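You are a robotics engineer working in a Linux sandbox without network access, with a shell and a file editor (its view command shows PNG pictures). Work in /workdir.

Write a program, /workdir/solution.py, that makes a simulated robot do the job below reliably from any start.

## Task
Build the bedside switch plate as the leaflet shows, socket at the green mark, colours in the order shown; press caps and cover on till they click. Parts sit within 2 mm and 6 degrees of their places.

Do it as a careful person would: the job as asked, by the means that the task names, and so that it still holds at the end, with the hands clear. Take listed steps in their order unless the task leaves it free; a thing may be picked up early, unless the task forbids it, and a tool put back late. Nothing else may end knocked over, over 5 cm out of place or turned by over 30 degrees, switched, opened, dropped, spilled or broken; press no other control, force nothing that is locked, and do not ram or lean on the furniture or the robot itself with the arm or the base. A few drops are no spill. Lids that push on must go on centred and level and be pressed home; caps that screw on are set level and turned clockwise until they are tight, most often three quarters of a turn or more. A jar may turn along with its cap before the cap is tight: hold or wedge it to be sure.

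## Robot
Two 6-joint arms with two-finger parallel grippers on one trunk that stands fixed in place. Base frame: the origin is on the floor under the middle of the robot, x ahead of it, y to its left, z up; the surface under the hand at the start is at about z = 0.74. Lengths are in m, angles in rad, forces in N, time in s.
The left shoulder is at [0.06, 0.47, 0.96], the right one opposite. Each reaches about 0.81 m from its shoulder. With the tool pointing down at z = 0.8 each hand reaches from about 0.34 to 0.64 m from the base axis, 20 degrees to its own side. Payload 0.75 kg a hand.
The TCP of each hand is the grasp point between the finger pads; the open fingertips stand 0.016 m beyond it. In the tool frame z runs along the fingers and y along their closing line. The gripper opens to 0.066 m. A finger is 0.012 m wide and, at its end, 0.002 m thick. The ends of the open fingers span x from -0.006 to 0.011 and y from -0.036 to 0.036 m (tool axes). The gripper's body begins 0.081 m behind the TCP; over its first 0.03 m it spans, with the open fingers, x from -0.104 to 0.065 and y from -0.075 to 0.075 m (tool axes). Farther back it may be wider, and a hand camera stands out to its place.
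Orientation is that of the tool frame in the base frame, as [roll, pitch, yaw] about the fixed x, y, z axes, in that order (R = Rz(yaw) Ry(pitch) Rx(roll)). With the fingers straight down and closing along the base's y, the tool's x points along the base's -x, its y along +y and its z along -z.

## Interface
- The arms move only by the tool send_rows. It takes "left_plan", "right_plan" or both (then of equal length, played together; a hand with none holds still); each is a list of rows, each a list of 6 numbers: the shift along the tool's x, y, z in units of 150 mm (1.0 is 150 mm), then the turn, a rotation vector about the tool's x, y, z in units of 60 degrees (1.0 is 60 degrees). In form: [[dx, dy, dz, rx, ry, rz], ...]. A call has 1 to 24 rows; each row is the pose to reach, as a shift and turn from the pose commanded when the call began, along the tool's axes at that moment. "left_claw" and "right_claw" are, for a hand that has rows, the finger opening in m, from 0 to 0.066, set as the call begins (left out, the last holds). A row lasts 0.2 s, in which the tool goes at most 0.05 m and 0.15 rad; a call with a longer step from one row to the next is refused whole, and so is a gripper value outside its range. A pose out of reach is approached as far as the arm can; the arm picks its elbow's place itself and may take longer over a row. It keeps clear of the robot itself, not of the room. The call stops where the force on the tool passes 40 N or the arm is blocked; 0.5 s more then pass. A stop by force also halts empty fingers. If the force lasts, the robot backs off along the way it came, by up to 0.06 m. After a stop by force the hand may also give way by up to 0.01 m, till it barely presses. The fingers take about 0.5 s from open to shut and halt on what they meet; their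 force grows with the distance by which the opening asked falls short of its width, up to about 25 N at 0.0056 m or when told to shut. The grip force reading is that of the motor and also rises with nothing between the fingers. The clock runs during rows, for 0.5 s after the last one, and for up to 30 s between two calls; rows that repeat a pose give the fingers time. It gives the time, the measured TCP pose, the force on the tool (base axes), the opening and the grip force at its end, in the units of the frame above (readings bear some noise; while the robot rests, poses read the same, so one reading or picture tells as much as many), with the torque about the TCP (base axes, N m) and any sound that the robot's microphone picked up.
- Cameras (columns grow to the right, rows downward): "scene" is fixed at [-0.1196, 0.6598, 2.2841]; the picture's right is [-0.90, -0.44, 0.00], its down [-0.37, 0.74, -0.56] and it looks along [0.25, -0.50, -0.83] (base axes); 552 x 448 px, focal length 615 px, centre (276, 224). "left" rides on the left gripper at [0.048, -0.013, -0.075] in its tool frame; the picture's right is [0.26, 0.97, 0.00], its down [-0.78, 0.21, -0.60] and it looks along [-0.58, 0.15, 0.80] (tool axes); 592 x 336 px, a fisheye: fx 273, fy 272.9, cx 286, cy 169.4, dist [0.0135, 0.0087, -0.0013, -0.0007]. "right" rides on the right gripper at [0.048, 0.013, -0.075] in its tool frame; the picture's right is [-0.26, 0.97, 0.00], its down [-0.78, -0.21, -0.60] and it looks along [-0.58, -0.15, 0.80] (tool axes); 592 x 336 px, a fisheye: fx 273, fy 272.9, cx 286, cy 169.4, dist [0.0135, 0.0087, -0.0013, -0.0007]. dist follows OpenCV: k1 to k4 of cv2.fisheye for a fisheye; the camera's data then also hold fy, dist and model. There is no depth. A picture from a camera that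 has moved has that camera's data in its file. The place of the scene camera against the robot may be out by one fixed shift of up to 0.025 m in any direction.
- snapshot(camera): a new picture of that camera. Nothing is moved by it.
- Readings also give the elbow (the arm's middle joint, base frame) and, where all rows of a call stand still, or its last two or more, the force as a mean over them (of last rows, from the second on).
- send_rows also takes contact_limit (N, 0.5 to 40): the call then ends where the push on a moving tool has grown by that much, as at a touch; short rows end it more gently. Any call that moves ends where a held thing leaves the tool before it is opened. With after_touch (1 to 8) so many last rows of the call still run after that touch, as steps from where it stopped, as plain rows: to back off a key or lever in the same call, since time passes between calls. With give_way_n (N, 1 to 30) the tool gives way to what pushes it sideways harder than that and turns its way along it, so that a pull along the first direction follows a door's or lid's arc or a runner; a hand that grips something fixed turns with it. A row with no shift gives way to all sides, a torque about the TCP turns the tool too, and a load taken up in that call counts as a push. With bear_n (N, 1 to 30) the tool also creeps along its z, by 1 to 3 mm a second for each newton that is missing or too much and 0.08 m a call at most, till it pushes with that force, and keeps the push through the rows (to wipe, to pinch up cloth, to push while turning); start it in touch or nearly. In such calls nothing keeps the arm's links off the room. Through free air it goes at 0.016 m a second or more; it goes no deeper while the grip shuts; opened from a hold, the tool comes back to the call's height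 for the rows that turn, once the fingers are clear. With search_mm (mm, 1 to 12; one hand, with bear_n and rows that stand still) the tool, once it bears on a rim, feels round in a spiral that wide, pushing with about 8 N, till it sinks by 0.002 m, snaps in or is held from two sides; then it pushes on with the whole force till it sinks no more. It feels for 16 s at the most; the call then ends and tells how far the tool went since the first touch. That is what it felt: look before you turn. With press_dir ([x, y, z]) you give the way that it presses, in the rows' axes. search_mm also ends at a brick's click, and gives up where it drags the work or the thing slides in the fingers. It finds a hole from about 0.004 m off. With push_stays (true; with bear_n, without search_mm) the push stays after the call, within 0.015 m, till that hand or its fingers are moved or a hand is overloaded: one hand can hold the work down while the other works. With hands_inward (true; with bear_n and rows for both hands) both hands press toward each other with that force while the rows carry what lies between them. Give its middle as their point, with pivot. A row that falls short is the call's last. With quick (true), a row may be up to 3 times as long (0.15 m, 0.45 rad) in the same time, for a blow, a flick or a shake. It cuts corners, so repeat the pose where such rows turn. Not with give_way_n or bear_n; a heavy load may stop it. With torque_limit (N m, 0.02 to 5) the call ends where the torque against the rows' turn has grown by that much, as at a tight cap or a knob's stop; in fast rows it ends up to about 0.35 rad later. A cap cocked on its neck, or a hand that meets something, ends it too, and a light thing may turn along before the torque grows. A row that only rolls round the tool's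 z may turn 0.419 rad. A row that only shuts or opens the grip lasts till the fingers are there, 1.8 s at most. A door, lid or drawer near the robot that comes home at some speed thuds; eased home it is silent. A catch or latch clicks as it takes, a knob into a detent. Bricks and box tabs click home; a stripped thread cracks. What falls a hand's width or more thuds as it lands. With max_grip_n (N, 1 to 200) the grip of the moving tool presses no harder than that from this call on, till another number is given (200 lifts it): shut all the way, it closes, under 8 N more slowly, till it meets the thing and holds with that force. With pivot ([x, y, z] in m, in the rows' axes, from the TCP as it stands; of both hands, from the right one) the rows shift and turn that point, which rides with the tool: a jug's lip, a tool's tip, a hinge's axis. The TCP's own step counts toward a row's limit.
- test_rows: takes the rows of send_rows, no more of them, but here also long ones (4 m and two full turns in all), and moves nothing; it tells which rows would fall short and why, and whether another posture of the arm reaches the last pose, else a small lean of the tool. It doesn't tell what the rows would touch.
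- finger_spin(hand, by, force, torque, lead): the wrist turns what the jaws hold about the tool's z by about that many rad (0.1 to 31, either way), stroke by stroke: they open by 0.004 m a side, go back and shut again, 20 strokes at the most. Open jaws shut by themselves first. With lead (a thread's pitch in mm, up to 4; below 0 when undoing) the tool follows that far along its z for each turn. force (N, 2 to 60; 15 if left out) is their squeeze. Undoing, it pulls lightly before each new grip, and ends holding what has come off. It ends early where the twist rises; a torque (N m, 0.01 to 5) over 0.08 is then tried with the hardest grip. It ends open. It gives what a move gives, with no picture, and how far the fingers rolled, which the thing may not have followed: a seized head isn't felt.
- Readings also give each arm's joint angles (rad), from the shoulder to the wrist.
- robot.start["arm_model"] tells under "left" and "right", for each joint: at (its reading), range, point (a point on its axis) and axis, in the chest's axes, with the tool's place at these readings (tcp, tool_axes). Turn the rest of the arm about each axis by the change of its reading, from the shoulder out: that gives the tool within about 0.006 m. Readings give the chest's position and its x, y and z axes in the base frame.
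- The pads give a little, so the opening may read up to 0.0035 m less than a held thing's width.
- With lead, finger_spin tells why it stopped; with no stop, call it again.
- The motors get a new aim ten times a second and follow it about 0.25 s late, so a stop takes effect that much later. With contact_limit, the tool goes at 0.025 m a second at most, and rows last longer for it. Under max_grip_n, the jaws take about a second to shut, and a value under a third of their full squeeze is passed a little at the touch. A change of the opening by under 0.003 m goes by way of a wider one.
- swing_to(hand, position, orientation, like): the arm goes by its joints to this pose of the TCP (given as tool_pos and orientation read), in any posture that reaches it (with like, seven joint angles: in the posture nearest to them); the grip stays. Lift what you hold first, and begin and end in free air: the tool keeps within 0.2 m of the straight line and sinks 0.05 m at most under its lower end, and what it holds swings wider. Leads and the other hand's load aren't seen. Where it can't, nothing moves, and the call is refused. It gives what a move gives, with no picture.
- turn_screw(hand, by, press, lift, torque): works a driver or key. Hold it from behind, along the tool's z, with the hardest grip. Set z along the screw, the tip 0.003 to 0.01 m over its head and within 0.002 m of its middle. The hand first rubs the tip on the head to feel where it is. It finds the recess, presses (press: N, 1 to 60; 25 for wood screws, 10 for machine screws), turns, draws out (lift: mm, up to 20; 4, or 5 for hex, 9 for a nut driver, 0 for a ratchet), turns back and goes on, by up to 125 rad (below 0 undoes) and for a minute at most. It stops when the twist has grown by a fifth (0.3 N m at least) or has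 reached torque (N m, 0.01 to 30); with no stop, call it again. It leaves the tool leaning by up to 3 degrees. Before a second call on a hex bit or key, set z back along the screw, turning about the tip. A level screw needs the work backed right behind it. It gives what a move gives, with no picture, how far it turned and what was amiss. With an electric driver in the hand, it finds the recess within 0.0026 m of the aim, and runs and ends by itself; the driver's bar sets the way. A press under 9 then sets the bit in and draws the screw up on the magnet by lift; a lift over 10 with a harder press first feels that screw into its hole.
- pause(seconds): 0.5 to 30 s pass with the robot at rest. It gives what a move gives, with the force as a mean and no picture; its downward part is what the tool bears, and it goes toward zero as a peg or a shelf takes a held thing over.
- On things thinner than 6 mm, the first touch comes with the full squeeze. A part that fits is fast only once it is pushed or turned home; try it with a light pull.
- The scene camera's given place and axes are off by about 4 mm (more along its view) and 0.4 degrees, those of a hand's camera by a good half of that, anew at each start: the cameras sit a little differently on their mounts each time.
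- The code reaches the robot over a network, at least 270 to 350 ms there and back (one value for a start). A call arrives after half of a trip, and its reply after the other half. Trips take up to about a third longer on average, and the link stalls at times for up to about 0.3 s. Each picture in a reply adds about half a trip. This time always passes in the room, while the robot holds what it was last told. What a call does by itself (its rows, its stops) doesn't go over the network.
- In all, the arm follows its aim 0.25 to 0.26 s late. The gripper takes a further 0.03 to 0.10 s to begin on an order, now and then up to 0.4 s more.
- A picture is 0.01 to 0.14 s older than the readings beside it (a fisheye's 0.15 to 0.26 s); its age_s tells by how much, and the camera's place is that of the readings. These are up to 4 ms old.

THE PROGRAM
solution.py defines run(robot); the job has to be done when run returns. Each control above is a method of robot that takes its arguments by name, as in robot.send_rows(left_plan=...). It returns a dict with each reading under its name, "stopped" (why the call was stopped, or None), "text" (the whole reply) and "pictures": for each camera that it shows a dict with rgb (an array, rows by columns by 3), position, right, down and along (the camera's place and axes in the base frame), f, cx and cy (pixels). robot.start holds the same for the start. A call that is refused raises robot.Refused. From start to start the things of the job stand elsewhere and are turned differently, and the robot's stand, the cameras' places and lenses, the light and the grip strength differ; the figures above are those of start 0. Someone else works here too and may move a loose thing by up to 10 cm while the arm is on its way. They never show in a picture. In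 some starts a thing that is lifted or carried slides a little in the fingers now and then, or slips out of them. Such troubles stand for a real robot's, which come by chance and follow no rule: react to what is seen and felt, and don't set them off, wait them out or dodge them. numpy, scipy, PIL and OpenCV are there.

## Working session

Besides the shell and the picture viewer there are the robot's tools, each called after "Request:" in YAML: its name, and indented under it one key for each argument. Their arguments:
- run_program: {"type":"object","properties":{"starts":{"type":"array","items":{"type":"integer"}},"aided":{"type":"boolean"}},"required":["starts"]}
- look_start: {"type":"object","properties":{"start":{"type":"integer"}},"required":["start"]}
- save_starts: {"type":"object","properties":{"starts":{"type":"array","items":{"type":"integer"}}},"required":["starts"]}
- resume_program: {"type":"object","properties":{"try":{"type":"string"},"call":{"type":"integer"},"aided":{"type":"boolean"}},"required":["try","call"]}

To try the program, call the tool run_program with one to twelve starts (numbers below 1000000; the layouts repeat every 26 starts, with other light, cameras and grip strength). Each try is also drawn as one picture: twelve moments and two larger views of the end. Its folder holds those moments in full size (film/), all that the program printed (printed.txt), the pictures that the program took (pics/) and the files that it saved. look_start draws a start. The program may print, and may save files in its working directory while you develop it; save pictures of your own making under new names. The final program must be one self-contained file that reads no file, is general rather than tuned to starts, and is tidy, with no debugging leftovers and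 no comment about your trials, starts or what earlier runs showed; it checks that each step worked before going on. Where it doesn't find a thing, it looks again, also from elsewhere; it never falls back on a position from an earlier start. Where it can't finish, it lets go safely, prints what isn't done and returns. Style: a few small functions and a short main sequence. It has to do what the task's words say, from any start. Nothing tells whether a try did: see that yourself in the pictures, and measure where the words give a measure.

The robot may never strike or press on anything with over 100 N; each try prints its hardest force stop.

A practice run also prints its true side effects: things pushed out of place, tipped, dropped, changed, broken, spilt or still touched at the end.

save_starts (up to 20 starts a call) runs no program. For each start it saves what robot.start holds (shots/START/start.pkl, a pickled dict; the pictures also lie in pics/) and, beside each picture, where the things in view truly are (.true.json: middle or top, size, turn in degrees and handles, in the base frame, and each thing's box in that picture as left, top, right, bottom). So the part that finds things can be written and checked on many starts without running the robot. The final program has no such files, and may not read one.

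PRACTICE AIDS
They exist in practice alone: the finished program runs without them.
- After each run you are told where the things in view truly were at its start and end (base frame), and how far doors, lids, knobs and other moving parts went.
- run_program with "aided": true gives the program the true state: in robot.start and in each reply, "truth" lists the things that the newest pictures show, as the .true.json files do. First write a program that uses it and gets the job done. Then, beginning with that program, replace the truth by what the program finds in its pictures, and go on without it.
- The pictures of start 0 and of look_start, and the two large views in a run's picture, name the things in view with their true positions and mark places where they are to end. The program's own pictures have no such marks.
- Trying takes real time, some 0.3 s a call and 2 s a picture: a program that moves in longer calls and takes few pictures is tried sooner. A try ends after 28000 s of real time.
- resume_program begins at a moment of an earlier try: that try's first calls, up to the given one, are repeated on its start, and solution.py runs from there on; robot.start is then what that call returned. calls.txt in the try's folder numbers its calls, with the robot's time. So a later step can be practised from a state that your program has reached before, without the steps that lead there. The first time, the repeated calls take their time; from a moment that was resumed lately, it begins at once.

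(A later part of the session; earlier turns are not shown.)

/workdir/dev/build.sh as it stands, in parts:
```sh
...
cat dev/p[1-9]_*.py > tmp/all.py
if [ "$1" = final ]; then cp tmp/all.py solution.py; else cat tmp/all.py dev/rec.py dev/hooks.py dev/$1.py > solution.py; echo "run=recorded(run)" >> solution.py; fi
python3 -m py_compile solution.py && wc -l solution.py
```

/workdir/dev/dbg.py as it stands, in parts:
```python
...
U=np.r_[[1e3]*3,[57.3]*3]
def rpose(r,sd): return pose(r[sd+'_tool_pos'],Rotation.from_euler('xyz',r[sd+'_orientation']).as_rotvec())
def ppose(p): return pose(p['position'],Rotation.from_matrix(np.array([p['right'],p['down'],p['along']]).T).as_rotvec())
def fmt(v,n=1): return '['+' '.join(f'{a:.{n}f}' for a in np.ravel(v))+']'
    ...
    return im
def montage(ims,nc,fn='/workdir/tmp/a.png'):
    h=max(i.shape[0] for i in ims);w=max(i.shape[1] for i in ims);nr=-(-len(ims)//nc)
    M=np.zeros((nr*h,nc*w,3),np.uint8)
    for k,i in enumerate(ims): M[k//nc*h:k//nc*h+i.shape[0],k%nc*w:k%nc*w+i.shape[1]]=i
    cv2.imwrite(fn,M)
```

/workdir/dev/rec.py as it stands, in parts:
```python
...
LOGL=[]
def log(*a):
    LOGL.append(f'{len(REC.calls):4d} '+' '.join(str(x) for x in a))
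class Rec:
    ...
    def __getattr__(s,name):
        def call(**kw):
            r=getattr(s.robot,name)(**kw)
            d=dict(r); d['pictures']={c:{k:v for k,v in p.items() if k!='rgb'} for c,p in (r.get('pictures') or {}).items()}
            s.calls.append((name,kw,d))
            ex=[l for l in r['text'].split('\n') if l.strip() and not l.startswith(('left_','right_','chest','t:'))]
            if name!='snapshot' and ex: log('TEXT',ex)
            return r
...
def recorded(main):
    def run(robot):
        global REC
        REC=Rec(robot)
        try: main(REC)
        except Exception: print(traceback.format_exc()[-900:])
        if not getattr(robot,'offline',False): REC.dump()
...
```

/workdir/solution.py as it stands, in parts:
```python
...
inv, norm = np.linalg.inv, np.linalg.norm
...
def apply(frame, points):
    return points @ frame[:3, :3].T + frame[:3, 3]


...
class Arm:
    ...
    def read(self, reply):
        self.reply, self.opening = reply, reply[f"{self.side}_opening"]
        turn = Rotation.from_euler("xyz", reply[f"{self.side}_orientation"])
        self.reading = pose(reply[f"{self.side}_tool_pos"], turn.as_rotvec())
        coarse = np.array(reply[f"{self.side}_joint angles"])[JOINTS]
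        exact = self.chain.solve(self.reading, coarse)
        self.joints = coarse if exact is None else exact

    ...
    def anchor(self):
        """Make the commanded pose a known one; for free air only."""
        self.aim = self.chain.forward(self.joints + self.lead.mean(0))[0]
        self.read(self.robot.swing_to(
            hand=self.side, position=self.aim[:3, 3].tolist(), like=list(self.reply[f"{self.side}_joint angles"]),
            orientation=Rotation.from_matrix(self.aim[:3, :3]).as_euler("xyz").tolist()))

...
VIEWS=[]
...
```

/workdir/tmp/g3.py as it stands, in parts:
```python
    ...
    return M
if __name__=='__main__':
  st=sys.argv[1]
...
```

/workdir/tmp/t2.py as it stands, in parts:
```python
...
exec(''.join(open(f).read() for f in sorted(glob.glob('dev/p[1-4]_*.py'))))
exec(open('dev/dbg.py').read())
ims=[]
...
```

Request:
run_program:
  starts: [0,1,2,3,4,5,6,7,8,9]
  aided: true

```text
start 0: the program ran to its end; ended at 29 s after 17 calls; force stops 0; side effects: none; picture: runs/008_start0/film.png
truly, at the start (base frame, m): grid frame middle [0.321, -0.034, 0.754], turned -89.0 degrees; wide socket module middle [0.576, -0.003, 0.757], turned -110.0 degrees; pilot lamp module middle [0.507, -0.001, 0.757], turned -91.0 degrees; switch module middle [0.486, 0.063, 0.757], turned -85.0 degrees; switch module middle [0.423, 0.041, 0.757], turned -85.0 degrees; switch module middle [0.435, 0.176, 0.757], turned -83.0 degrees; switch module middle [0.366, 0.131, 0.757], turned -49.0 degrees; switch module middle [0.511, 0.136, 0.757], turned -89.0 degrees; socket face middle [0.488, -0.482, 0.746], turned -101.0 degrees; orange lens middle [0.42, -0.453, 0.746], turned -91.0 degrees; red rocker middle [0.407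, -0.535, 0.746], turned -84.0 degrees; black rocker middle [0.488, -0.427, 0.746], turned -97.0 degrees; white rocker middle [0.263, -0.499, 0.746], turned -116.0 degrees; blue rocker middle [0.536, -0.553, 0.746], turned -100.0 degrees; black rocker middle [0.428, -0.372, 0.746], turned -124.0 degrees; cover plate middle [0.324, -0.332, 0.757], turned -92.0 degrees
truly, at the end (base frame, m): grid frame middle [0.321, -0.034, 0.754], turned -89.0 degrees; wide socket module middle [0.576, -0.003, 0.757], turned -110.0 degrees; pilot lamp module middle [0.507, -0.001, 0.757], turned -91.0 degrees; switch module middle [0.486, 0.063, 0.757], turned -85.0 degrees; switch module middle [0.423, 0.041, 0.757], turned -85.0 degrees; switch module middle [0.435, 0.176, 0.757], turned -83.0 degrees; switch module middle [0.366, 0.131, 0.757], turned -49.0 degrees; switch module middle [0.511, 0.136, 0.757], turned -89.0 degrees; socket face middle [0.488, -0.482, 0.746], turned -101.0 degrees; orange lens middle [0.42, -0.453, 0.746], turned -91.0 degrees; red rocker middle [0.407, -0.535, 0.746], turned -84.0 degrees; black rocker middle [0.488, -0.427, 0.746], turned -97.0 degrees; white rocker middle [0.263, -0.499, 0.746], turned -116.0 degrees; blue rocker middle [0.536, -0.553, 0.746], turned -100.0 degrees; black rocker middle [0.428, -0.372, 0.746], turned -124.0 degrees; cover plate middle [0.324, -0.332, 0.757], turned -92.0 degrees
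box [495.0 -201.1 740.0 -0.0 -0.0 -91.8]
", line 541, in run
    try: main(REC)
         ~~~~^^^^^
  File "solution.py", line 588, in run
    view,seen=find_box(L,[grip(400,-30,970,np.pi,15*DEG),grip(380,-50,990,np.pi,20*DEG)])
              ~~~~~~~~^^^^^^^^^^^^^^^^^^^^^^^^^^^^^^^^^^^^^^^^^^^^^^^^^^^^^^^^^^^^^^^^^^^
  File "solution.py", line 566, in find_box
    arm.move(station,step=0.04)
    ~~~~~~~~^^^^^^^^^^^^^^^^^^^
  File "solution.py", line 547, in <lambda>
    setattr(cls,name,lambda s,*a,**k: fn(orig,s,*a,**k))
                                      ~~^^^^^^^^^^^^^^^
  File "solution.py", line 552, in _move
    r=o(s,*t,**k); log('move',s.side[0],fmt(t[-1][:3,3]*1e3),'miss',fmt(gap(t[-1],s.tool)*U),'F',fmt(s.reply[s.side+'_contact_force'],0),'o%.1f'%(s.opening*1e3)); return r
  File "solution.py", line 453, in move
    raise Trouble(f"out of the {self.side} arm's reach")
<run_path>.Trouble: out of the left arm's reach

start 1: the program ran to its end; ended at 31 s after 17 calls; force stops 0; side effects: none; picture: runs/008_start1/film.png
truly, at the start (base frame, m): grid frame middle [0.286, -0.048, 0.754], turned -90.0 degrees; wide socket module middle [0.635, 0.041, 0.757], turned -108.0 degrees; pilot lamp module middle [0.546, 0.045, 0.757], turned -122.0 degrees; switch module middle [0.423, -0.013, 0.757], turned -72.0 degrees; switch module middle [0.466, 0.081, 0.757], turned -94.0 degrees; switch module middle [0.403, 0.099, 0.757], turned -95.0 degrees; switch module middle [0.435, 0.174, 0.757], turned -99.0 degrees; switch module middle [0.508, 0.19, 0.757], turned -88.0 degrees; socket face middle [0.522, -0.464, 0.746], turned -73.0 degrees; orange lens middle [0.428, -0.46, 0.746], turned -81.0 degrees; red rocker middle [0.44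, -0.552, 0.746], turned -78.0 degrees; black rocker middle [0.513, -0.404, 0.746], turned -80.0 degrees; white rocker middle [0.373, -0.519, 0.746], turned -90.0 degrees; blue rocker middle [0.546, -0.545, 0.746], turned -83.0 degrees; black rocker middle [0.437, -0.364, 0.746], turned -92.0 degrees; cover plate middle [0.315, -0.326, 0.757], turned -99.0 degrees
truly, at the end (base frame, m): grid frame middle [0.286, -0.048, 0.754], turned -90.0 degrees; wide socket module middle [0.635, 0.041, 0.757], turned -108.0 degrees; pilot lamp module middle [0.546, 0.045, 0.757], turned -122.0 degrees; switch module middle [0.423, -0.013, 0.757], turned -72.0 degrees; switch module middle [0.466, 0.081, 0.757], turned -94.0 degrees; switch module middle [0.403, 0.099, 0.757], turned -95.0 degrees; switch module middle [0.508, 0.19, 0.757], turned -88.0 degrees; socket face middle [0.522, -0.464, 0.746], turned -73.0 degrees; orange lens middle [0.428, -0.46, 0.746], turned -81.0 degrees; red rocker middle [0.44, -0.552, 0.746], turned -78.0 degrees; black rocker middle [0.513, -0.404, 0.746], turned -80.0 degrees; white rocker middle [0.373, -0.519, 0.746], turned -90.0 degrees; blue rocker middle [0.546, -0.545, 0.746], turned -83.0 degrees; black rocker middle [0.437, -0.364, 0.746], turned -92.0 degrees; cover plate middle [0.315, -0.326, 0.757], turned -99.0 degrees; blue dispenser pump head middle [0.405, 0.32, 0.896], slid to -0.0 (shut 0.0, open 0.011)
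truly, parts that move: blue dispenser pump head slides from 0 (shut) to 11 (open) mm: -0 at the start, -0 to -0 on the way, -0 at the end
box [490.9 -193.7 740.0 -0.0 -0.0 -92.9]
", line 541, in run
    try: main(REC)
         ~~~~^^^^^
  File "solution.py", line 588, in run
    view,seen=find_box(L,[grip(400,-30,970,np.pi,15*DEG),grip(380,-50,990,np.pi,20*DEG)])
              ~~~~~~~~^^^^^^^^^^^^^^^^^^^^^^^^^^^^^^^^^^^^^^^^^^^^^^^^^^^^^^^^^^^^^^^^^^^
  File "solution.py", line 566, in find_box
    arm.move(station,step=0.04)
    ~~~~~~~~^^^^^^^^^^^^^^^^^^^
  File "solution.py", line 547, in <lambda>
    setattr(cls,name,lambda s,*a,**k: fn(orig,s,*a,**k))
                                      ~~^^^^^^^^^^^^^^^
  File "solution.py", line 552, in _move
    r=o(s,*t,**k); log('move',s.side[0],fmt(t[-1][:3,3]*1e3),'miss',fmt(gap(t[-1],s.tool)*U),'F',fmt(s.reply[s.side+'_contact_force'],0),'o%.1f'%(s.opening*1e3)); return r
  File "solution.py", line 453, in move
    raise Trouble(f"out of the {self.side} arm's reach")
<run_path>.Trouble: out of the left arm's reach

start 2: the program ran to its end; ended at 30 s after 17 calls; force stops 0; side effects: none; picture: runs/008_start2/film.png
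truly, at the start (base frame, m): grid frame middle [0.308, -0.065, 0.754], turned -87.0 degrees; wide socket module middle [0.509, 0.1, 0.757], turned -92.0 degrees; pilot lamp module middle [0.492, 0.039, 0.757], turned -51.0 degrees; switch module middle [0.423, -0.026, 0.757], turned -79.0 degrees; switch module middle [0.41, 0.059, 0.757], turned -83.0 degrees; switch module middle [0.41, 0.146, 0.757], turned -106.0 degrees; switch module middle [0.347, 0.146, 0.757], turned -81.0 degrees; switch module middle [0.614, 0.165, 0.757], turned -84.0 degrees; socket face middle [0.596, -0.476, 0.746], turned -110.0 degrees; orange lens middle [0.451, -0.45, 0.746], turned -65.0 degrees; red rocker middle [0.528, -0.497, 0.746], turned -85.0 degrees; black rocker middle [0.521, -0.384, 0.746], turned -104.0 degrees; white rocker middle [0.401, -0.532, 0.746], turned -118.0 degrees; blue rocker middle [0.517, -0.587, 0.746], turned -98.0 degrees; black rocker middle [0.407, -0.366, 0.746], turned -95.0 degrees; cover plate middle [0.309, -0.342, 0.757], turned -93.0 degrees
truly, at the end (base frame, m): grid frame middle [0.308, -0.065, 0.754], turned -87.0 degrees; wide socket module middle [0.509, 0.1, 0.757], turned -92.0 degrees; pilot lamp module middle [0.492, 0.039, 0.757], turned -51.0 degrees; switch module middle [0.423, -0.026, 0.757], turned -79.0 degrees; switch module middle [0.41, 0.059, 0.757], turned -83.0 degrees; switch module middle [0.41, 0.146, 0.757], turned -106.0 degrees; switch module middle [0.347, 0.146, 0.757], turned -81.0 degrees; switch module middle [0.614, 0.165, 0.757], turned -84.0 degrees; socket face middle [0.596, -0.476, 0.746], turned -110.0 degrees; orange lens middle [0.451, -0.45, 0.746], turned -65.0 degrees; red rocker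 middle [0.528, -0.497, 0.746], turned -85.0 degrees; black rocker middle [0.521, -0.384, 0.746], turned -104.0 degrees; white rocker middle [0.401, -0.532, 0.746], turned -118.0 degrees; blue rocker middle [0.517, -0.587, 0.746], turned -98.0 degrees; black rocker middle [0.407, -0.366, 0.746], turned -95.0 degrees; cover plate middle [0.309, -0.342, 0.757], turned -93.0 degrees
truly, parts that move: blue dispenser pump head slides from 0 (shut) to 11 (open) mm: -0 at the start, -0 to -0 on the way, -0 at the end
box [479.9 -180.1 740.0 0.0 0.0 -89.2]
", line 541, in run
    try: main(REC)
         ~~~~^^^^^
  File "solution.py", line 588, in run
    view,seen=find_box(L,[grip(400,-30,970,np.pi,15*DEG),grip(380,-50,990,np.pi,20*DEG)])
              ~~~~~~~~^^^^^^^^^^^^^^^^^^^^^^^^^^^^^^^^^^^^^^^^^^^^^^^^^^^^^^^^^^^^^^^^^^^
  File "solution.py", line 566, in find_box
    arm.move(station,step=0.04)
    ~~~~~~~~^^^^^^^^^^^^^^^^^^^
  File "solution.py", line 547, in <lambda>
    setattr(cls,name,lambda s,*a,**k: fn(orig,s,*a,**k))
                                      ~~^^^^^^^^^^^^^^^
  File "solution.py", line 552, in _move
    r=o(s,*t,**k); log('move',s.side[0],fmt(t[-1][:3,3]*1e3),'miss',fmt(gap(t[-1],s.tool)*U),'F',fmt(s.reply[s.side+'_contact_force'],0),'o%.1f'%(s.opening*1e3)); return r
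  File "solution.py", line 453, in move
    raise Trouble(f"out of the {self.side} arm's reach")
<run_path>.Trouble: out of the left arm's reach

start 3: the program ran to its end; ended at 30 s after 17 calls; force stops 0; side effects: none; picture: runs/008_start3/film.png
truly, at the start (base frame, m): grid frame middle [0.348, -0.03, 0.754], turned -83.0 degrees; wide socket module middle [0.647, 0.037, 0.757], turned -100.0 degrees; pilot lamp module middle [0.566, 0.025, 0.757], turned -66.0 degrees; switch module middle [0.473, 0.023, 0.757], turned -97.0 degrees; switch module middle [0.575, 0.09, 0.757], turned -104.0 degrees; switch module middle [0.491, 0.117, 0.757], turned -64.0 degrees; switch module middle [0.419, 0.164, 0.757], turned -90.0 degrees; switch module middle [0.541, 0.182, 0.757], turned -88.0 degrees; socket face middle [0.551, -0.466, 0.746], turned -67.0 degrees; orange lens middle [0.449, -0.444, 0.746], turned -81.0 degrees; red rocker middle [0.417, -0.543, 0.746], turned -86.0 degrees; black rocker middle [0.563, -0.372, 0.746], turned -86.0 degrees; white rocker middle [0.333, -0.483, 0.746], turned -83.0 degrees; blue rocker middle [0.516, -0.572, 0.746], turned -110.0 degrees; black rocker middle [0.449, -0.403, 0.746], turned -90.0 degrees; cover plate middle [0.34, -0.329, 0.757], turned -93.0 degrees
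truly, at the end (base frame, m): grid frame middle [0.348, -0.03, 0.754], turned -83.0 degrees; wide socket module middle [0.647, 0.037, 0.757], turned -100.0 degrees; pilot lamp module middle [0.566, 0.025, 0.757], turned -66.0 degrees; switch module middle [0.473, 0.023, 0.757], turned -97.0 degrees; switch module middle [0.575, 0.09, 0.757], turned -104.0 degrees; switch module middle [0.491, 0.117, 0.757], turned -64.0 degrees; switch module middle [0.419, 0.164, 0.757], turned -90.0 degrees; switch module middle [0.541, 0.182, 0.757], turned -88.0 degrees; socket face middle [0.551, -0.466, 0.746], turned -67.0 degrees; orange lens middle [0.449, -0.444, 0.746], turned -81.0 degrees; red rocker middle [0.417, -0.543, 0.746], turned -86.0 degrees; black rocker middle [0.563, -0.372, 0.746], turned -86.0 degrees; white rocker middle [0.333, -0.483, 0.746], turned -83.0 degrees; blue rocker middle [0.516, -0.572, 0.746], turned -110.0 degrees; black rocker middle [0.449, -0.403, 0.746], turned -90.0 degrees; cover plate middle [0.34, -0.329, 0.757], turned -93.0 degrees
box [528.9 -190.0 740.0 -0.0 -0.0 -91.4]
", line 541, in run
    try: main(REC)
         ~~~~^^^^^
  File "solution.py", line 588, in run
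    view,seen=find_box(L,[grip(400,-30,970,np.pi,15*DEG),grip(380,-50,990,np.pi,20*DEG)])
              ~~~~~~~~^^^^^^^^^^^^^^^^^^^^^^^^^^^^^^^^^^^^^^^^^^^^^^^^^^^^^^^^^^^^^^^^^^^
  File "solution.py", line 566, in find_box
    arm.move(station,step=0.04)
    ~~~~~~~~^^^^^^^^^^^^^^^^^^^
  File "solution.py", line 547, in <lambda>
    setattr(cls,name,lambda s,*a,**k: fn(orig,s,*a,**k))
                                      ~~^^^^^^^^^^^^^^^
  File "solution.py", line 552, in _move
    r=o(s,*t,**k); log('move',s.side[0],fmt(t[-1][:3,3]*1e3),'miss',fmt(gap(t[-1],s.tool)*U),'F',fmt(s.reply[s.side+'_contact_force'],0),'o%.1f'%(s.opening*1e3)); return r
  File "solution.py", line 453, in move
    raise Trouble(f"out of the {self.side} arm's reach")
<run_path>.Trouble: out of the left arm's reach

start 4: the program ran to its end; ended at 31 s after 17 calls; force stops 0; side effects: none; picture: runs/008_start4/film.png
truly, at the start (base frame, m): grid frame middle [0.286, -0.027, 0.754], turned -92.0 degrees; wide socket module middle [0.518, 0.069, 0.757], turned -88.0 degrees; pilot lamp module middle [0.511, -0.002, 0.757], turned -89.0 degrees; switch module middle [0.432, 0.012, 0.757], turned -70.0 degrees; switch module middle [0.387, 0.068, 0.757], turned -96.0 degrees; switch module middle [0.45, 0.107, 0.757], turned -95.0 degrees; switch module middle [0.385, 0.165, 0.757], turned -54.0 degrees; switch module middle [0.625, 0.033, 0.757], turned -64.0 degrees; socket face middle [0.528, -0.485, 0.746], turned -90.0 degrees; orange lens middle [0.435, -0.437, 0.746], turned -63.0 degrees; red rocker middle [0.432, -0.489, 0.746], turned -90.0 degrees; black rocker middle [0.495, -0.376, 0.746], turned -111.0 degrees; white rocker middle [0.3, -0.489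, 0.746], turned -88.0 degrees; blue rocker middle [0.446, -0.552, 0.746], turned -104.0 degrees; black rocker middle [0.433, -0.354, 0.746], turned -94.0 degrees; cover plate middle [0.318, -0.312, 0.757], turned -97.0 degrees
truly, at the end (base frame, m): grid frame middle [0.286, -0.027, 0.754], turned -92.0 degrees; wide socket module middle [0.518, 0.069, 0.757], turned -88.0 degrees; pilot lamp module middle [0.511, -0.002, 0.757], turned -89.0 degrees; switch module middle [0.432, 0.012, 0.757], turned -70.0 degrees; switch module middle [0.387, 0.068, 0.757], turned -96.0 degrees; switch module middle [0.45, 0.107, 0.757], turned -95.0 degrees; switch module middle [0.385, 0.165, 0.757], turned -54.0 degrees; switch module middle [0.625, 0.033, 0.757], turned -64.0 degrees; socket face middle [0.528, -0.485, 0.746], turned -90.0 degrees; orange lens middle [0.435, -0.437, 0.746], turned -63.0 degrees; red rocker middle [0.432, -0.489, 0.746], turned -90.0 degrees; black rocker middle [0.495, -0.376, 0.746], turned -111.0 degrees; white rocker middle [0.3, -0.489, 0.746], turned -88.0 degrees; blue rocker middle [0.446, -0.552, 0.746], turned -104.0 degrees; black rocker middle [0.433, -0.354, 0.746], turned -94.0 degrees; cover plate middle [0.318, -0.312, 0.757], turned -97.0 degrees
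truly, parts that move: blue dispenser pump head slides from 0 (shut) to 11 (open) mm: -0 at the start, -0 to -0 on the way, -0 at the end
box [490.1 -183.9 740.0 0.0 0.0 -86.0]
", line 541, in run
    try: main(REC)
         ~~~~^^^^^
  File "solution.py", line 588, in run
    view,seen=find_box(L,[grip(400,-30,970,np.pi,15*DEG),grip(380,-50,990,np.pi,20*DEG)])
              ~~~~~~~~^^^^^^^^^^^^^^^^^^^^^^^^^^^^^^^^^^^^^^^^^^^^^^^^^^^^^^^^^^^^^^^^^^^
  File "solution.py", line 566, in find_box
    arm.move(station,step=0.04)
    ~~~~~~~~^^^^^^^^^^^^^^^^^^^
  File "solution.py", line 547, in <lambda>
    setattr(cls,name,lambda s,*a,**k: fn(orig,s,*a,**k))
                                      ~~^^^^^^^^^^^^^^^
  File "solution.py", line 552, in _move
    r=o(s,*t,**k); log('move',s.side[0],fmt(t[-1][:3,3]*1e3),'miss',fmt(gap(t[-1],s.tool)*U),'F',fmt(s.reply[s.side+'_contact_force'],0),'o%.1f'%(s.opening*1e3)); return r
  File "solution.py", line 453, in move
    raise Trouble(f"out of the {self.side} arm's reach")
<run_path>.Trouble: out of the left arm's reach

start 5: the program ran to its end; ended at 30 s after 17 calls; force stops 0; side effects: none; picture: runs/008_start5/film.png
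truly, at the start (base frame, m): grid frame middle [0.321, -0.048, 0.754], turned -86.0 degrees; wide socket module middle [0.506, 0.094, 0.757], turned -86.0 degrees; pilot lamp module middle [0.514, -0.004, 0.757], turned -83.0 degrees; switch module middle [0.437, 0.019, 0.757], turned -100.0 degrees; switch module middle [0.435, 0.066, 0.757], turned -97.0 degrees; switch module middle [0.412, 0.143, 0.757], turned -112.0 degrees; switch module middle [0.341, 0.169, 0.757], turned -77.0 degrees; switch module middle [0.501, 0.199, 0.757], turned -77.0 degrees; socket face middle [0.603, -0.42, 0.746], turned -67.0 degrees; orange lens middle [0.417, -0.439, 0.746], turned -96.0 degrees; red rocker middle [0.434, -0.511, 0.746], turned -82.0 degrees; black rocker middle [0.491, -0.435, 0.746], turned -115.0 degrees; white rocker middle [0.311, -0.497, 0.746], turned -84.0 degrees; blue rocker middle [0.639, -0.543, 0.746], turned -82.0 degrees; black rocker middle [0.452, -0.384, 0.746], turned -96.0 degrees; cover plate middle [0.314, -0.324, 0.757], turned -85.0 degrees
truly, at the end (base frame, m): grid frame middle [0.321, -0.048, 0.754], turned -86.0 degrees; wide socket module middle [0.506, 0.094, 0.757], turned -86.0 degrees; pilot lamp module middle [0.514, -0.004, 0.757], turned -83.0 degrees; switch module middle [0.437, 0.019, 0.757], turned -100.0 degrees; switch module middle [0.435, 0.066, 0.757], turned -97.0 degrees; switch module middle [0.412, 0.143, 0.757], turned -112.0 degrees; switch module middle [0.341, 0.169, 0.757], turned -77.0 degrees; switch module middle [0.501, 0.199, 0.757], turned -77.0 degrees; socket face middle [0.603, -0.42, 0.746], turned -67.0 degrees; orange lens middle [0.417, -0.439, 0.746], turned -96.0 degrees; red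 rocker middle [0.434, -0.511, 0.746], turned -82.0 degrees; black rocker middle [0.491, -0.435, 0.746], turned -115.0 degrees; white rocker middle [0.311, -0.497, 0.746], turned -84.0 degrees; blue rocker middle [0.639, -0.543, 0.746], turned -82.0 degrees; black rocker middle [0.452, -0.384, 0.746], turned -96.0 degrees; cover plate middle [0.314, -0.324, 0.757], turned -85.0 degrees
box [493.2 -199.1 740.0 -0.0 -0.0 -91.9]
", line 541, in run
    try: main(REC)
         ~~~~^^^^^
  File "solution.py", line 588, in run
    view,seen=find_box(L,[grip(400,-30,970,np.pi,15*DEG),grip(380,-50,990,np.pi,20*DEG)])
              ~~~~~~~~^^^^^^^^^^^^^^^^^^^^^^^^^^^^^^^^^^^^^^^^^^^^^^^^^^^^^^^^^^^^^^^^^^^
  File "solution.py", line 566, in find_box
    arm.move(station,step=0.04)
    ~~~~~~~~^^^^^^^^^^^^^^^^^^^
  File "solution.py", line 547, in <lambda>
    setattr(cls,name,lambda s,*a,**k: fn(orig,s,*a,**k))
                                      ~~^^^^^^^^^^^^^^^
  File "solution.py", line 552, in _move
    r=o(s,*t,**k); log('move',s.side[0],fmt(t[-1][:3,3]*1e3),'miss',fmt(gap(t[-1],s.tool)*U),'F',fmt(s.reply[s.side+'_contact_force'],0),'o%.1f'%(s.opening*1e3)); return r
  File "solution.py", line 453, in move
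    raise Trouble(f"out of the {self.side} arm's reach")
<run_path>.Trouble: out of the left arm's reach

start 6: the program ran to its end; ended at 30 s after 17 calls; force stops 0; side effects: none; picture: runs/008_start6/film.png
truly, at the start (base frame, m): grid frame middle [0.306, -0.027, 0.754], turned -96.0 degrees; wide socket module middle [0.575, 0.078, 0.757], turned -75.0 degrees; pilot lamp module middle [0.515, -0.003, 0.757], turned -84.0 degrees; switch module middle [0.432, 0.023, 0.757], turned -102.0 degrees; switch module middle [0.411, 0.082, 0.757], turned -124.0 degrees; switch module middle [0.502, 0.097, 0.757], turned -74.0 degrees; switch module middle [0.393, 0.168, 0.757], turned -76.0 degrees; switch module middle [0.471, 0.175, 0.757], turned -117.0 degrees; socket face middle [0.499, -0.485, 0.746], turned -88.0 degrees; orange lens middle [0.457, -0.435, 0.746], turned -95.0 degrees; red rocker middle [0.428, -0.56, 0.746], turned -104.0 degrees; black rocker middle [0.5, -0.393, 0.746], turned -90.0 degrees; white rocker middle [0.396, -0.495, 0.746], turned -85.0 degrees; blue rocker middle [0.638, -0.476, 0.746], turned -107.0 degrees; black rocker middle [0.425, -0.39, 0.746], turned -94.0 degrees; cover plate middle [0.323, -0.345, 0.757], turned -91.0 degrees
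truly, at the end (base frame, m): grid frame middle [0.306, -0.027, 0.754], turned -96.0 degrees; wide socket module middle [0.575, 0.078, 0.757], turned -75.0 degrees; pilot lamp module middle [0.515, -0.003, 0.757], turned -84.0 degrees; switch module middle [0.432, 0.023, 0.757], turned -102.0 degrees; switch module middle [0.411, 0.082, 0.757], turned -124.0 degrees; switch module middle [0.502, 0.097, 0.757], turned -74.0 degrees; switch module middle [0.393, 0.168, 0.757], turned -76.0 degrees; switch module middle [0.471, 0.175, 0.757], turned -117.0 degrees; socket face middle [0.499, -0.485, 0.746], turned -88.0 degrees; orange lens middle [0.457, -0.435, 0.746], turned -95.0 degrees; red rocker middle [0.428, -0.56, 0.746], turned -104.0 degrees; black rocker middle [0.5, -0.393, 0.746], turned -90.0 degrees; white rocker middle [0.396, -0.495, 0.746], turned -85.0 degrees; blue rocker middle [0.638, -0.476, 0.746], turned -107.0 degrees; black rocker middle [0.425, -0.39, 0.746], turned -94.0 degrees; cover plate middle [0.323, -0.345, 0.757], turned -91.0 degrees
truly, parts that move: blue dispenser pump head slides from 0 (shut) to 11 (open) mm: -0 at the start, -0 to -0 on the way, -0 at the end
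box [480.1 -184.2 740.0 0.0 0.0 -89.5]
", line 541, in run
    try: main(REC)
         ~~~~^^^^^
  File "solution.py", line 588, in run
    view,seen=find_box(L,[grip(400,-30,970,np.pi,15*DEG),grip(380,-50,990,np.pi,20*DEG)])
              ~~~~~~~~^^^^^^^^^^^^^^^^^^^^^^^^^^^^^^^^^^^^^^^^^^^^^^^^^^^^^^^^^^^^^^^^^^^
  File "solution.py", line 566, in find_box
    arm.move(station,step=0.04)
    ~~~~~~~~^^^^^^^^^^^^^^^^^^^
  File "solution.py", line 547, in <lambda>
    setattr(cls,name,lambda s,*a,**k: fn(orig,s,*a,**k))
                                      ~~^^^^^^^^^^^^^^^
  File "solution.py", line 552, in _move
    r=o(s,*t,**k); log('move',s.side[0],fmt(t[-1][:3,3]*1e3),'miss',fmt(gap(t[-1],s.tool)*U),'F',fmt(s.reply[s.side+'_contact_force'],0),'o%.1f'%(s.opening*1e3)); return r
  File "solution.py", line 453, in move
    raise Trouble(f"out of the {self.side} arm's reach")
<run_path>.Trouble: out of the left arm's reach

start 7: the program ran to its end; ended at 30 s after 17 calls; force stops 0; side effects: none; picture: runs/008_start7/film.png
truly, at the start (base frame, m): grid frame middle [0.288, -0.025, 0.754], turned -90.0 degrees; wide socket module middle [0.575, 0.059, 0.757], turned -102.0 degrees; pilot lamp module middle [0.514, -0.018, 0.757], turned -76.0 degrees; switch module middle [0.395, 0.007, 0.757], turned -117.0 degrees; switch module middle [0.474, 0.07, 0.757], turned -124.0 degrees; switch module middle [0.449, 0.154, 0.757], turned -92.0 degrees; switch module middle [0.368, 0.137, 0.757], turned -108.0 degrees; switch module middle [0.611, 0.125, 0.757], turned -103.0 degrees; socket face middle [0.521, -0.452, 0.746], turned -104.0 degrees; orange lens middle [0.45, -0.449, 0.746], turned -116.0 degrees; red rocker middle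 [0.447, -0.535, 0.746], turned -109.0 degrees; black rocker middle [0.564, -0.381, 0.746], turned -79.0 degrees; white rocker middle [0.35, -0.509, 0.746], turned -114.0 degrees; blue rocker middle [0.609, -0.497, 0.746], turned -121.0 degrees; black rocker middle [0.446, -0.384, 0.746], turned -77.0 degrees; cover plate middle [0.302, -0.346, 0.757], turned -93.0 degrees
truly, at the end (base frame, m): grid frame middle [0.288, -0.025, 0.754], turned -90.0 degrees; wide socket module middle [0.575, 0.059, 0.757], turned -102.0 degrees; pilot lamp module middle [0.514, -0.018, 0.757], turned -76.0 degrees; switch module middle [0.395, 0.007, 0.757], turned -117.0 degrees; switch module middle [0.474, 0.07, 0.757], turned -124.0 degrees; switch module middle [0.449, 0.154, 0.757], turned -92.0 degrees; switch module middle [0.368, 0.137, 0.757], turned -108.0 degrees; switch module middle [0.611, 0.125, 0.757], turned -103.0 degrees; socket face middle [0.521, -0.452, 0.746], turned -104.0 degrees; orange lens middle [0.45, -0.449, 0.746], turned -116.0 degrees; red rocker middle [0.447, -0.535, 0.746], turned -109.0 degrees; black rocker middle [0.564, -0.381, 0.746], turned -79.0 degrees; white rocker middle [0.35, -0.509, 0.746], turned -114.0 degrees; blue rocker middle [0.609, -0.497, 0.746], turned -121.0 degrees; black rocker middle [0.446, -0.384, 0.746], turned -77.0 degrees; cover plate middle [0.302, -0.346, 0.757], turned -93.0 degrees
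box [489.4 -195.6 740.0 -0.0 -0.0 -91.2]
", line 541, in run
    try: main(REC)
         ~~~~^^^^^
  File "solution.py", line 588, in run
    view,seen=find_box(L,[grip(400,-30,970,np.pi,15*DEG),grip(380,-50,990,np.pi,20*DEG)])
              ~~~~~~~~^^^^^^^^^^^^^^^^^^^^^^^^^^^^^^^^^^^^^^^^^^^^^^^^^^^^^^^^^^^^^^^^^^^
  File "solution.py", line 566, in find_box
    arm.move(station,step=0.04)
    ~~~~~~~~^^^^^^^^^^^^^^^^^^^
  File "solution.py", line 547, in <lambda>
    setattr(cls,name,lambda s,*a,**k: fn(orig,s,*a,**k))
                                      ~~^^^^^^^^^^^^^^^
  File "solution.py", line 552, in _move
    r=o(s,*t,**k); log('move',s.side[0],fmt(t[-1][:3,3]*1e3),'miss',fmt(gap(t[-1],s.tool)*U),'F',fmt(s.reply[s.side+'_contact_force'],0),'o%.1f'%(s.opening*1e3)); return r
  File "solution.py", line 453, in move
    raise Trouble(f"out of the {self.side} arm's reach")
<run_path>.Trouble: out of the left arm's reach

start 8: the program ran to its end; ended at 31 s after 17 calls; force stops 0; side effects: none; picture: runs/008_start8/film.png
truly, at the start (base frame, m): grid frame middle [0.282, -0.054, 0.754], turned -91.0 degrees; wide socket module middle [0.496, 0.081, 0.757], turned -93.0 degrees; pilot lamp module middle [0.519, 0.001, 0.757], turned -87.0 degrees; switch module middle [0.44, -0.014, 0.757], turned -114.0 degrees; switch module middle [0.431, 0.057, 0.757], turned -101.0 degrees; switch module middle [0.433, 0.114, 0.757], turned -96.0 degrees; switch module middle [0.352, 0.138, 0.757], turned -62.0 degrees; switch module middle [0.611, 0.118, 0.757], turned -71.0 degrees; socket face middle [0.611, -0.435, 0.746], turned -75.0 degrees; orange lens middle [0.525, -0.498, 0.746], turned -82.0 degrees; red rocker middle [0.386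, -0.547, 0.746], turned -103.0 degrees; black rocker middle [0.51, -0.438, 0.746], turned -64.0 degrees; white rocker middle [0.44, -0.482, 0.746], turned -108.0 degrees; blue rocker middle [0.569, -0.56, 0.746], turned -121.0 degrees; black rocker middle [0.503, -0.369, 0.746], turned -74.0 degrees; cover plate middle [0.319, -0.314, 0.757], turned -94.0 degrees
truly, at the end (base frame, m): grid frame middle [0.282, -0.054, 0.754], turned -91.0 degrees; wide socket module middle [0.496, 0.081, 0.757], turned -93.0 degrees; pilot lamp module middle [0.519, 0.001, 0.757], turned -87.0 degrees; switch module middle [0.44, -0.014, 0.757], turned -114.0 degrees; switch module middle [0.431, 0.057, 0.757], turned -101.0 degrees; switch module middle [0.433, 0.114, 0.757], turned -96.0 degrees; switch module middle [0.352, 0.138, 0.757], turned -62.0 degrees; switch module middle [0.611, 0.118, 0.757], turned -71.0 degrees; socket face middle [0.611, -0.435, 0.746], turned -75.0 degrees; orange lens middle [0.525, -0.498, 0.746], turned -82.0 degrees; red rocker middle [0.386, -0.547, 0.746], turned -103.0 degrees; black rocker middle [0.51, -0.438, 0.746], turned -64.0 degrees; white rocker middle [0.44, -0.482, 0.746], turned -108.0 degrees; blue rocker middle [0.569, -0.56, 0.746], turned -121.0 degrees; black rocker middle [0.503, -0.369, 0.746], turned -74.0 degrees; cover plate middle [0.319, -0.314, 0.757], turned -94.0 degrees
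truly, parts that move: blue dispenser pump head slides from 0 (shut) to 11 (open) mm: -0 at the start, -0 to -0 on the way, -0 at the end
box [476.7 -181.1 740.0 0.0 0.0 -87.8]
", line 541, in run
    try: main(REC)
         ~~~~^^^^^
  File "solution.py", line 588, in run
    view,seen=find_box(L,[grip(400,-30,970,np.pi,15*DEG),grip(380,-50,990,np.pi,20*DEG)])
              ~~~~~~~~^^^^^^^^^^^^^^^^^^^^^^^^^^^^^^^^^^^^^^^^^^^^^^^^^^^^^^^^^^^^^^^^^^^
  File "solution.py", line 566, in find_box
    arm.move(station,step=0.04)
    ~~~~~~~~^^^^^^^^^^^^^^^^^^^
  File "solution.py", line 547, in <lambda>
    setattr(cls,name,lambda s,*a,**k: fn(orig,s,*a,**k))
                                      ~~^^^^^^^^^^^^^^^
  File "solution.py", line 552, in _move
    r=o(s,*t,**k); log('move',s.side[0],fmt(t[-1][:3,3]*1e3),'miss',fmt(gap(t[-1],s.tool)*U),'F',fmt(s.reply[s.side+'_contact_force'],0),'o%.1f'%(s.opening*1e3)); return r
  File "solution.py", line 453, in move
    raise Trouble(f"out of the {self.side} arm's reach")
<run_path>.Trouble: out of the left arm's reach

start 9: the program ran to its end; ended at 31 s after 17 calls; force stops 0; side effects: none; picture: runs/008_start9/film.png
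truly, at the start (base frame, m): grid frame middle [0.302, -0.027, 0.754], turned -83.0 degrees; wide socket module middle [0.627, -0.011, 0.757], turned -116.0 degrees; pilot lamp module middle [0.547, -0.009, 0.757], turned -83.0 degrees; switch module middle [0.424, -0.003, 0.757], turned -85.0 degrees; switch module middle [0.424, 0.076, 0.757], turned -66.0 degrees; switch module middle [0.432, 0.168, 0.757], turned -121.0 degrees; switch module middle [0.311, 0.147, 0.757], turned -74.0 degrees; switch module middle [0.63, 0.14, 0.757], turned -102.0 degrees; socket face middle [0.515, -0.473, 0.746], turned -67.0 degrees; orange lens middle [0.405, -0.465, 0.746], turned -79.0 degrees; red rocker middle [0.449, -0.562, 0.746], turned -76.0 degrees; black rocker middle [0.542, -0.409, 0.746], turned -95.0 degrees; white rocker middle [0.27, -0.496, 0.746], turned -92.0 degrees; blue rocker middle [0.382, -0.529, 0.746], turned -120.0 degrees; black rocker middle [0.437, -0.361, 0.746], turned -103.0 degrees; cover plate middle [0.308, -0.321, 0.757], turned -88.0 degrees
truly, at the end (base frame, m): grid frame middle [0.302, -0.027, 0.754], turned -83.0 degrees; wide socket module middle [0.627, -0.011, 0.757], turned -116.0 degrees; pilot lamp module middle [0.547, -0.009, 0.757], turned -83.0 degrees; switch module middle [0.424, -0.003, 0.757], turned -85.0 degrees; switch module middle [0.424, 0.076, 0.757], turned -66.0 degrees; switch module middle [0.432, 0.168, 0.757], turned -121.0 degrees; switch module middle [0.311, 0.147, 0.757], turned -74.0 degrees; switch module middle [0.63, 0.14, 0.757], turned -102.0 degrees; socket face middle [0.515, -0.473, 0.746], turned -67.0 degrees; orange lens middle [0.405, -0.465, 0.746], turned -79.0 degrees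; red rocker middle [0.449, -0.562, 0.746], turned -76.0 degrees; black rocker middle [0.542, -0.409, 0.746], turned -95.0 degrees; white rocker middle [0.27, -0.496, 0.746], turned -92.0 degrees; blue rocker middle [0.382, -0.529, 0.746], turned -120.0 degrees; black rocker middle [0.437, -0.361, 0.746], turned -103.0 degrees; cover plate middle [0.308, -0.321, 0.757], turned -88.0 degrees
box [488.6 -184.0 740.0 0.0 0.0 -89.6]
", line 541, in run
    try: main(REC)
         ~~~~^^^^^
  File "solution.py", line 588, in run
    view,seen=find_box(L,[grip(400,-30,970,np.pi,15*DEG),grip(380,-50,990,np.pi,20*DEG)])
              ~~~~~~~~^^^^^^^^^^^^^^^^^^^^^^^^^^^^^^^^^^^^^^^^^^^^^^^^^^^^^^^^^^^^^^^^^^^
  File "solution.py", line 566, in find_box
    arm.move(station,step=0.04)
    ~~~~~~~~^^^^^^^^^^^^^^^^^^^
  File "solution.py", line 547, in <lambda>
    setattr(cls,name,lambda s,*a,**k: fn(orig,s,*a,**k))
                                      ~~^^^^^^^^^^^^^^^
  File "solution.py", line 552, in _move
    r=o(s,*t,**k); log('move',s.side[0],fmt(t[-1][:3,3]*1e3),'miss',fmt(gap(t[-1],s.tool)*U),'F',fmt(s.reply[s.side+'_contact_force'],0),'o%.1f'%(s.opening*1e3)); return r
  File "solution.py", line 453, in move
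    raise Trouble(f"out of the {self.side} arm's reach")
<run_path>.Trouble: out of the left arm's reach
```

```bash
cd /workdir && python3 - <<'E'
s=open('dev/rec.py').read()
s=s.replace("except Exception: print(traceback.format_exc()[-900:])","except Exception as e: log(traceback.format_exc()); print('EXC',repr(e)[:150])")
s=s.replace("not l.startswith(('left_','right_','chest','t:'))","not l.startswith(('left_','right_','chest','t:','left joints allow','right joints allow'))")
open('dev/rec.py','w').write(s)
E
cat > dev/replay.py <<'E'
# usage: from replay import *; G=replay('runs/008_start0')  -> globals of the program, with VIEWS, LOGL
import os; os.environ['OMP_NUM_THREADS']='1'; os.environ['OPENBLAS_NUM_THREADS']='1'
import pickle,glob,cv2,numpy as np,sys,json
from scipy.spatial.transform import Rotation
class End(BaseException): pass
class Offline:
    offline=True
    class Refused(Exception): pass
    def __init__(s,d,fake,upto):
        s.start,s.log=pickle.load(open(d+'/log.pkl','rb')); s.d=d; s.i=0; s.fake=fake; s.last=dict(s.start); s.pics=dict(s.start['pictures']); s.aim={}
        if upto: s.log=s.log[:upto]
    def __getattr__(s,name):
        def call(**kw):
            for sd in ('left','right'):
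                if kw.get('hand')==sd and name=='swing_to': s.aim[sd]=(np.array(kw['position']),Rotation.from_euler('xyz',kw['orientation']))
                if sd+'_plan' in kw:
                    p,R=s.aim[sd]; r=np.array(kw[sd+'_plan'][-1]); s.aim[sd]=(p+R.apply(r[:3]*.15),R*Rotation.from_rotvec(r[3:]*np.pi/3))
            if s.i<len(s.log) and s.log[s.i][0]==name:
                r=s.log[s.i][2]; s.i+=1
                for c,p in r['pictures'].items(): p['rgb']=cv2.imread(f'{s.d}/pics/{s.i:03d}_{c}.png')[:,:,::-1].copy()
                if name!='snapshot': s.last=dict(r)
                return r
            if not s.fake: raise End(f'end at {s.i}/{len(s.log)}')
            s.log=[]
            if name=='snapshot':
                c=kw['camera']; p=dict(s.pics[c]); R=Rotation.from_euler('xyz',s.last[c+'_orientation'])*Rotation.from_euler('xyz',s.start[c+'_orientation']).inv()
                p['position']=R.apply(np.subtract(p['position'],s.start[c+'_tool_pos']))+s.last[c+'_tool_pos']
                for k in ('right','down','along'): p[k]=R.apply(p[k])
                return {'pictures':{c:p},'text':''}
            for sd,(p,R) in s.aim.items(): s.last[sd+'_tool_pos']=p; s.last[sd+'_orientation']=R.as_euler('xyz')
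            return dict(s.last)
        return call
def load(src='solution.py'):
    G={'__name__':'sol'}; exec(compile(open(src).read(),src,'exec'),G); exec(open('dev/dbg.py').read(),G); return G
def replay(d,fake=False,upto=None,src='solution.py',G=None):
    G=G or load(src)
    try: G['run'](Offline(d,fake,upto))
    except End as e: print(d,e)
    return G
def show(G,views,nc=3,sc=1.0,crop=None,fn='/workdir/tmp/a.png',sel=slice(-3,None),gamma=.7):
    ims=[]
    for v in views:
        fits=getattr(v,'fits',[])[sel]
        groups=[([(sh,v.camera@np.linalg.inv(f[2])@p) for sh,p in f[0]],[(sh,v.camera@np.linalg.inv(f[2])@p) for sh,p in f[1]]) for f in fits]
        ims.append(G['draw'](v,groups,sc,crop,text=f'{v.n} '+' '.join('%.2f'%f[3] for f in fits),gamma=gamma))
    G['montage'](ims,nc,fn)
E
cat > tmp/t3.py <<'E'
import sys;sys.path.insert(0,'dev')
from replay import *
V=[]
for s in (1,3,6):
    G=replay(f'runs/008_start{s}'); V+=[G['VIEWS'][i] for i in (0,1,2,4)]
show(G,V,3,1,sel=slice(-1,None))
E
python3 tmp/t3.py; cat runs/008_start0/dev.txt | cut -c1-170; for s in 1 2 3 4 5 6 7 8 9; do grep cal runs/008_start$s/dev.txt | awk '{printf "%s ",$4} END {print $0}' | cut -c1-150; done
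```

```text
Traceback (most recent call last):
  File "/workdir/tmp/t3.py", line 5, in <module>
    G=replay(f'runs/008_start{s}'); V+=[G['VIEWS'][i] for i in (0,1,2,4)]
  File "/workdir/dev/replay.py", line 37, in replay
    try: G['run'](Offline(d,fake,upto))
                  ~~~~~~~^^^^^^^^^^^^^
  File "/workdir/dev/replay.py", line 10, in __init__
    s.start,s.log=pickle.load(open(d+'/log.pkl','rb')); s.d=d; s.i=0; s.fake=fake; s.last=dict(s.start); s.pics=dict(s.start['pictures']); s.aim={}
                              ~~~~^^^^^^^^^^^^^^^^^^^
FileNotFoundError: [Errno 2] No such file or directory: 'runs/008_start1/log.pkl'
cat: runs/008_start0/dev.txt: No such file or directory
grep: runs/008_start1/dev.txt: No such file or directory
grep: runs/008_start2/dev.txt: No such file or directory
grep: runs/008_start3/dev.txt: No such file or directory
grep: runs/008_start4/dev.txt: No such file or directory
grep: runs/008_start5/dev.txt: No such file or directory
grep: runs/008_start6/dev.txt: No such file or directory
grep: runs/008_start7/dev.txt: No such file or directory
grep: runs/008_start8/dev.txt: No such file or directory
grep: runs/008_start9/dev.txt: No such file or directory
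```

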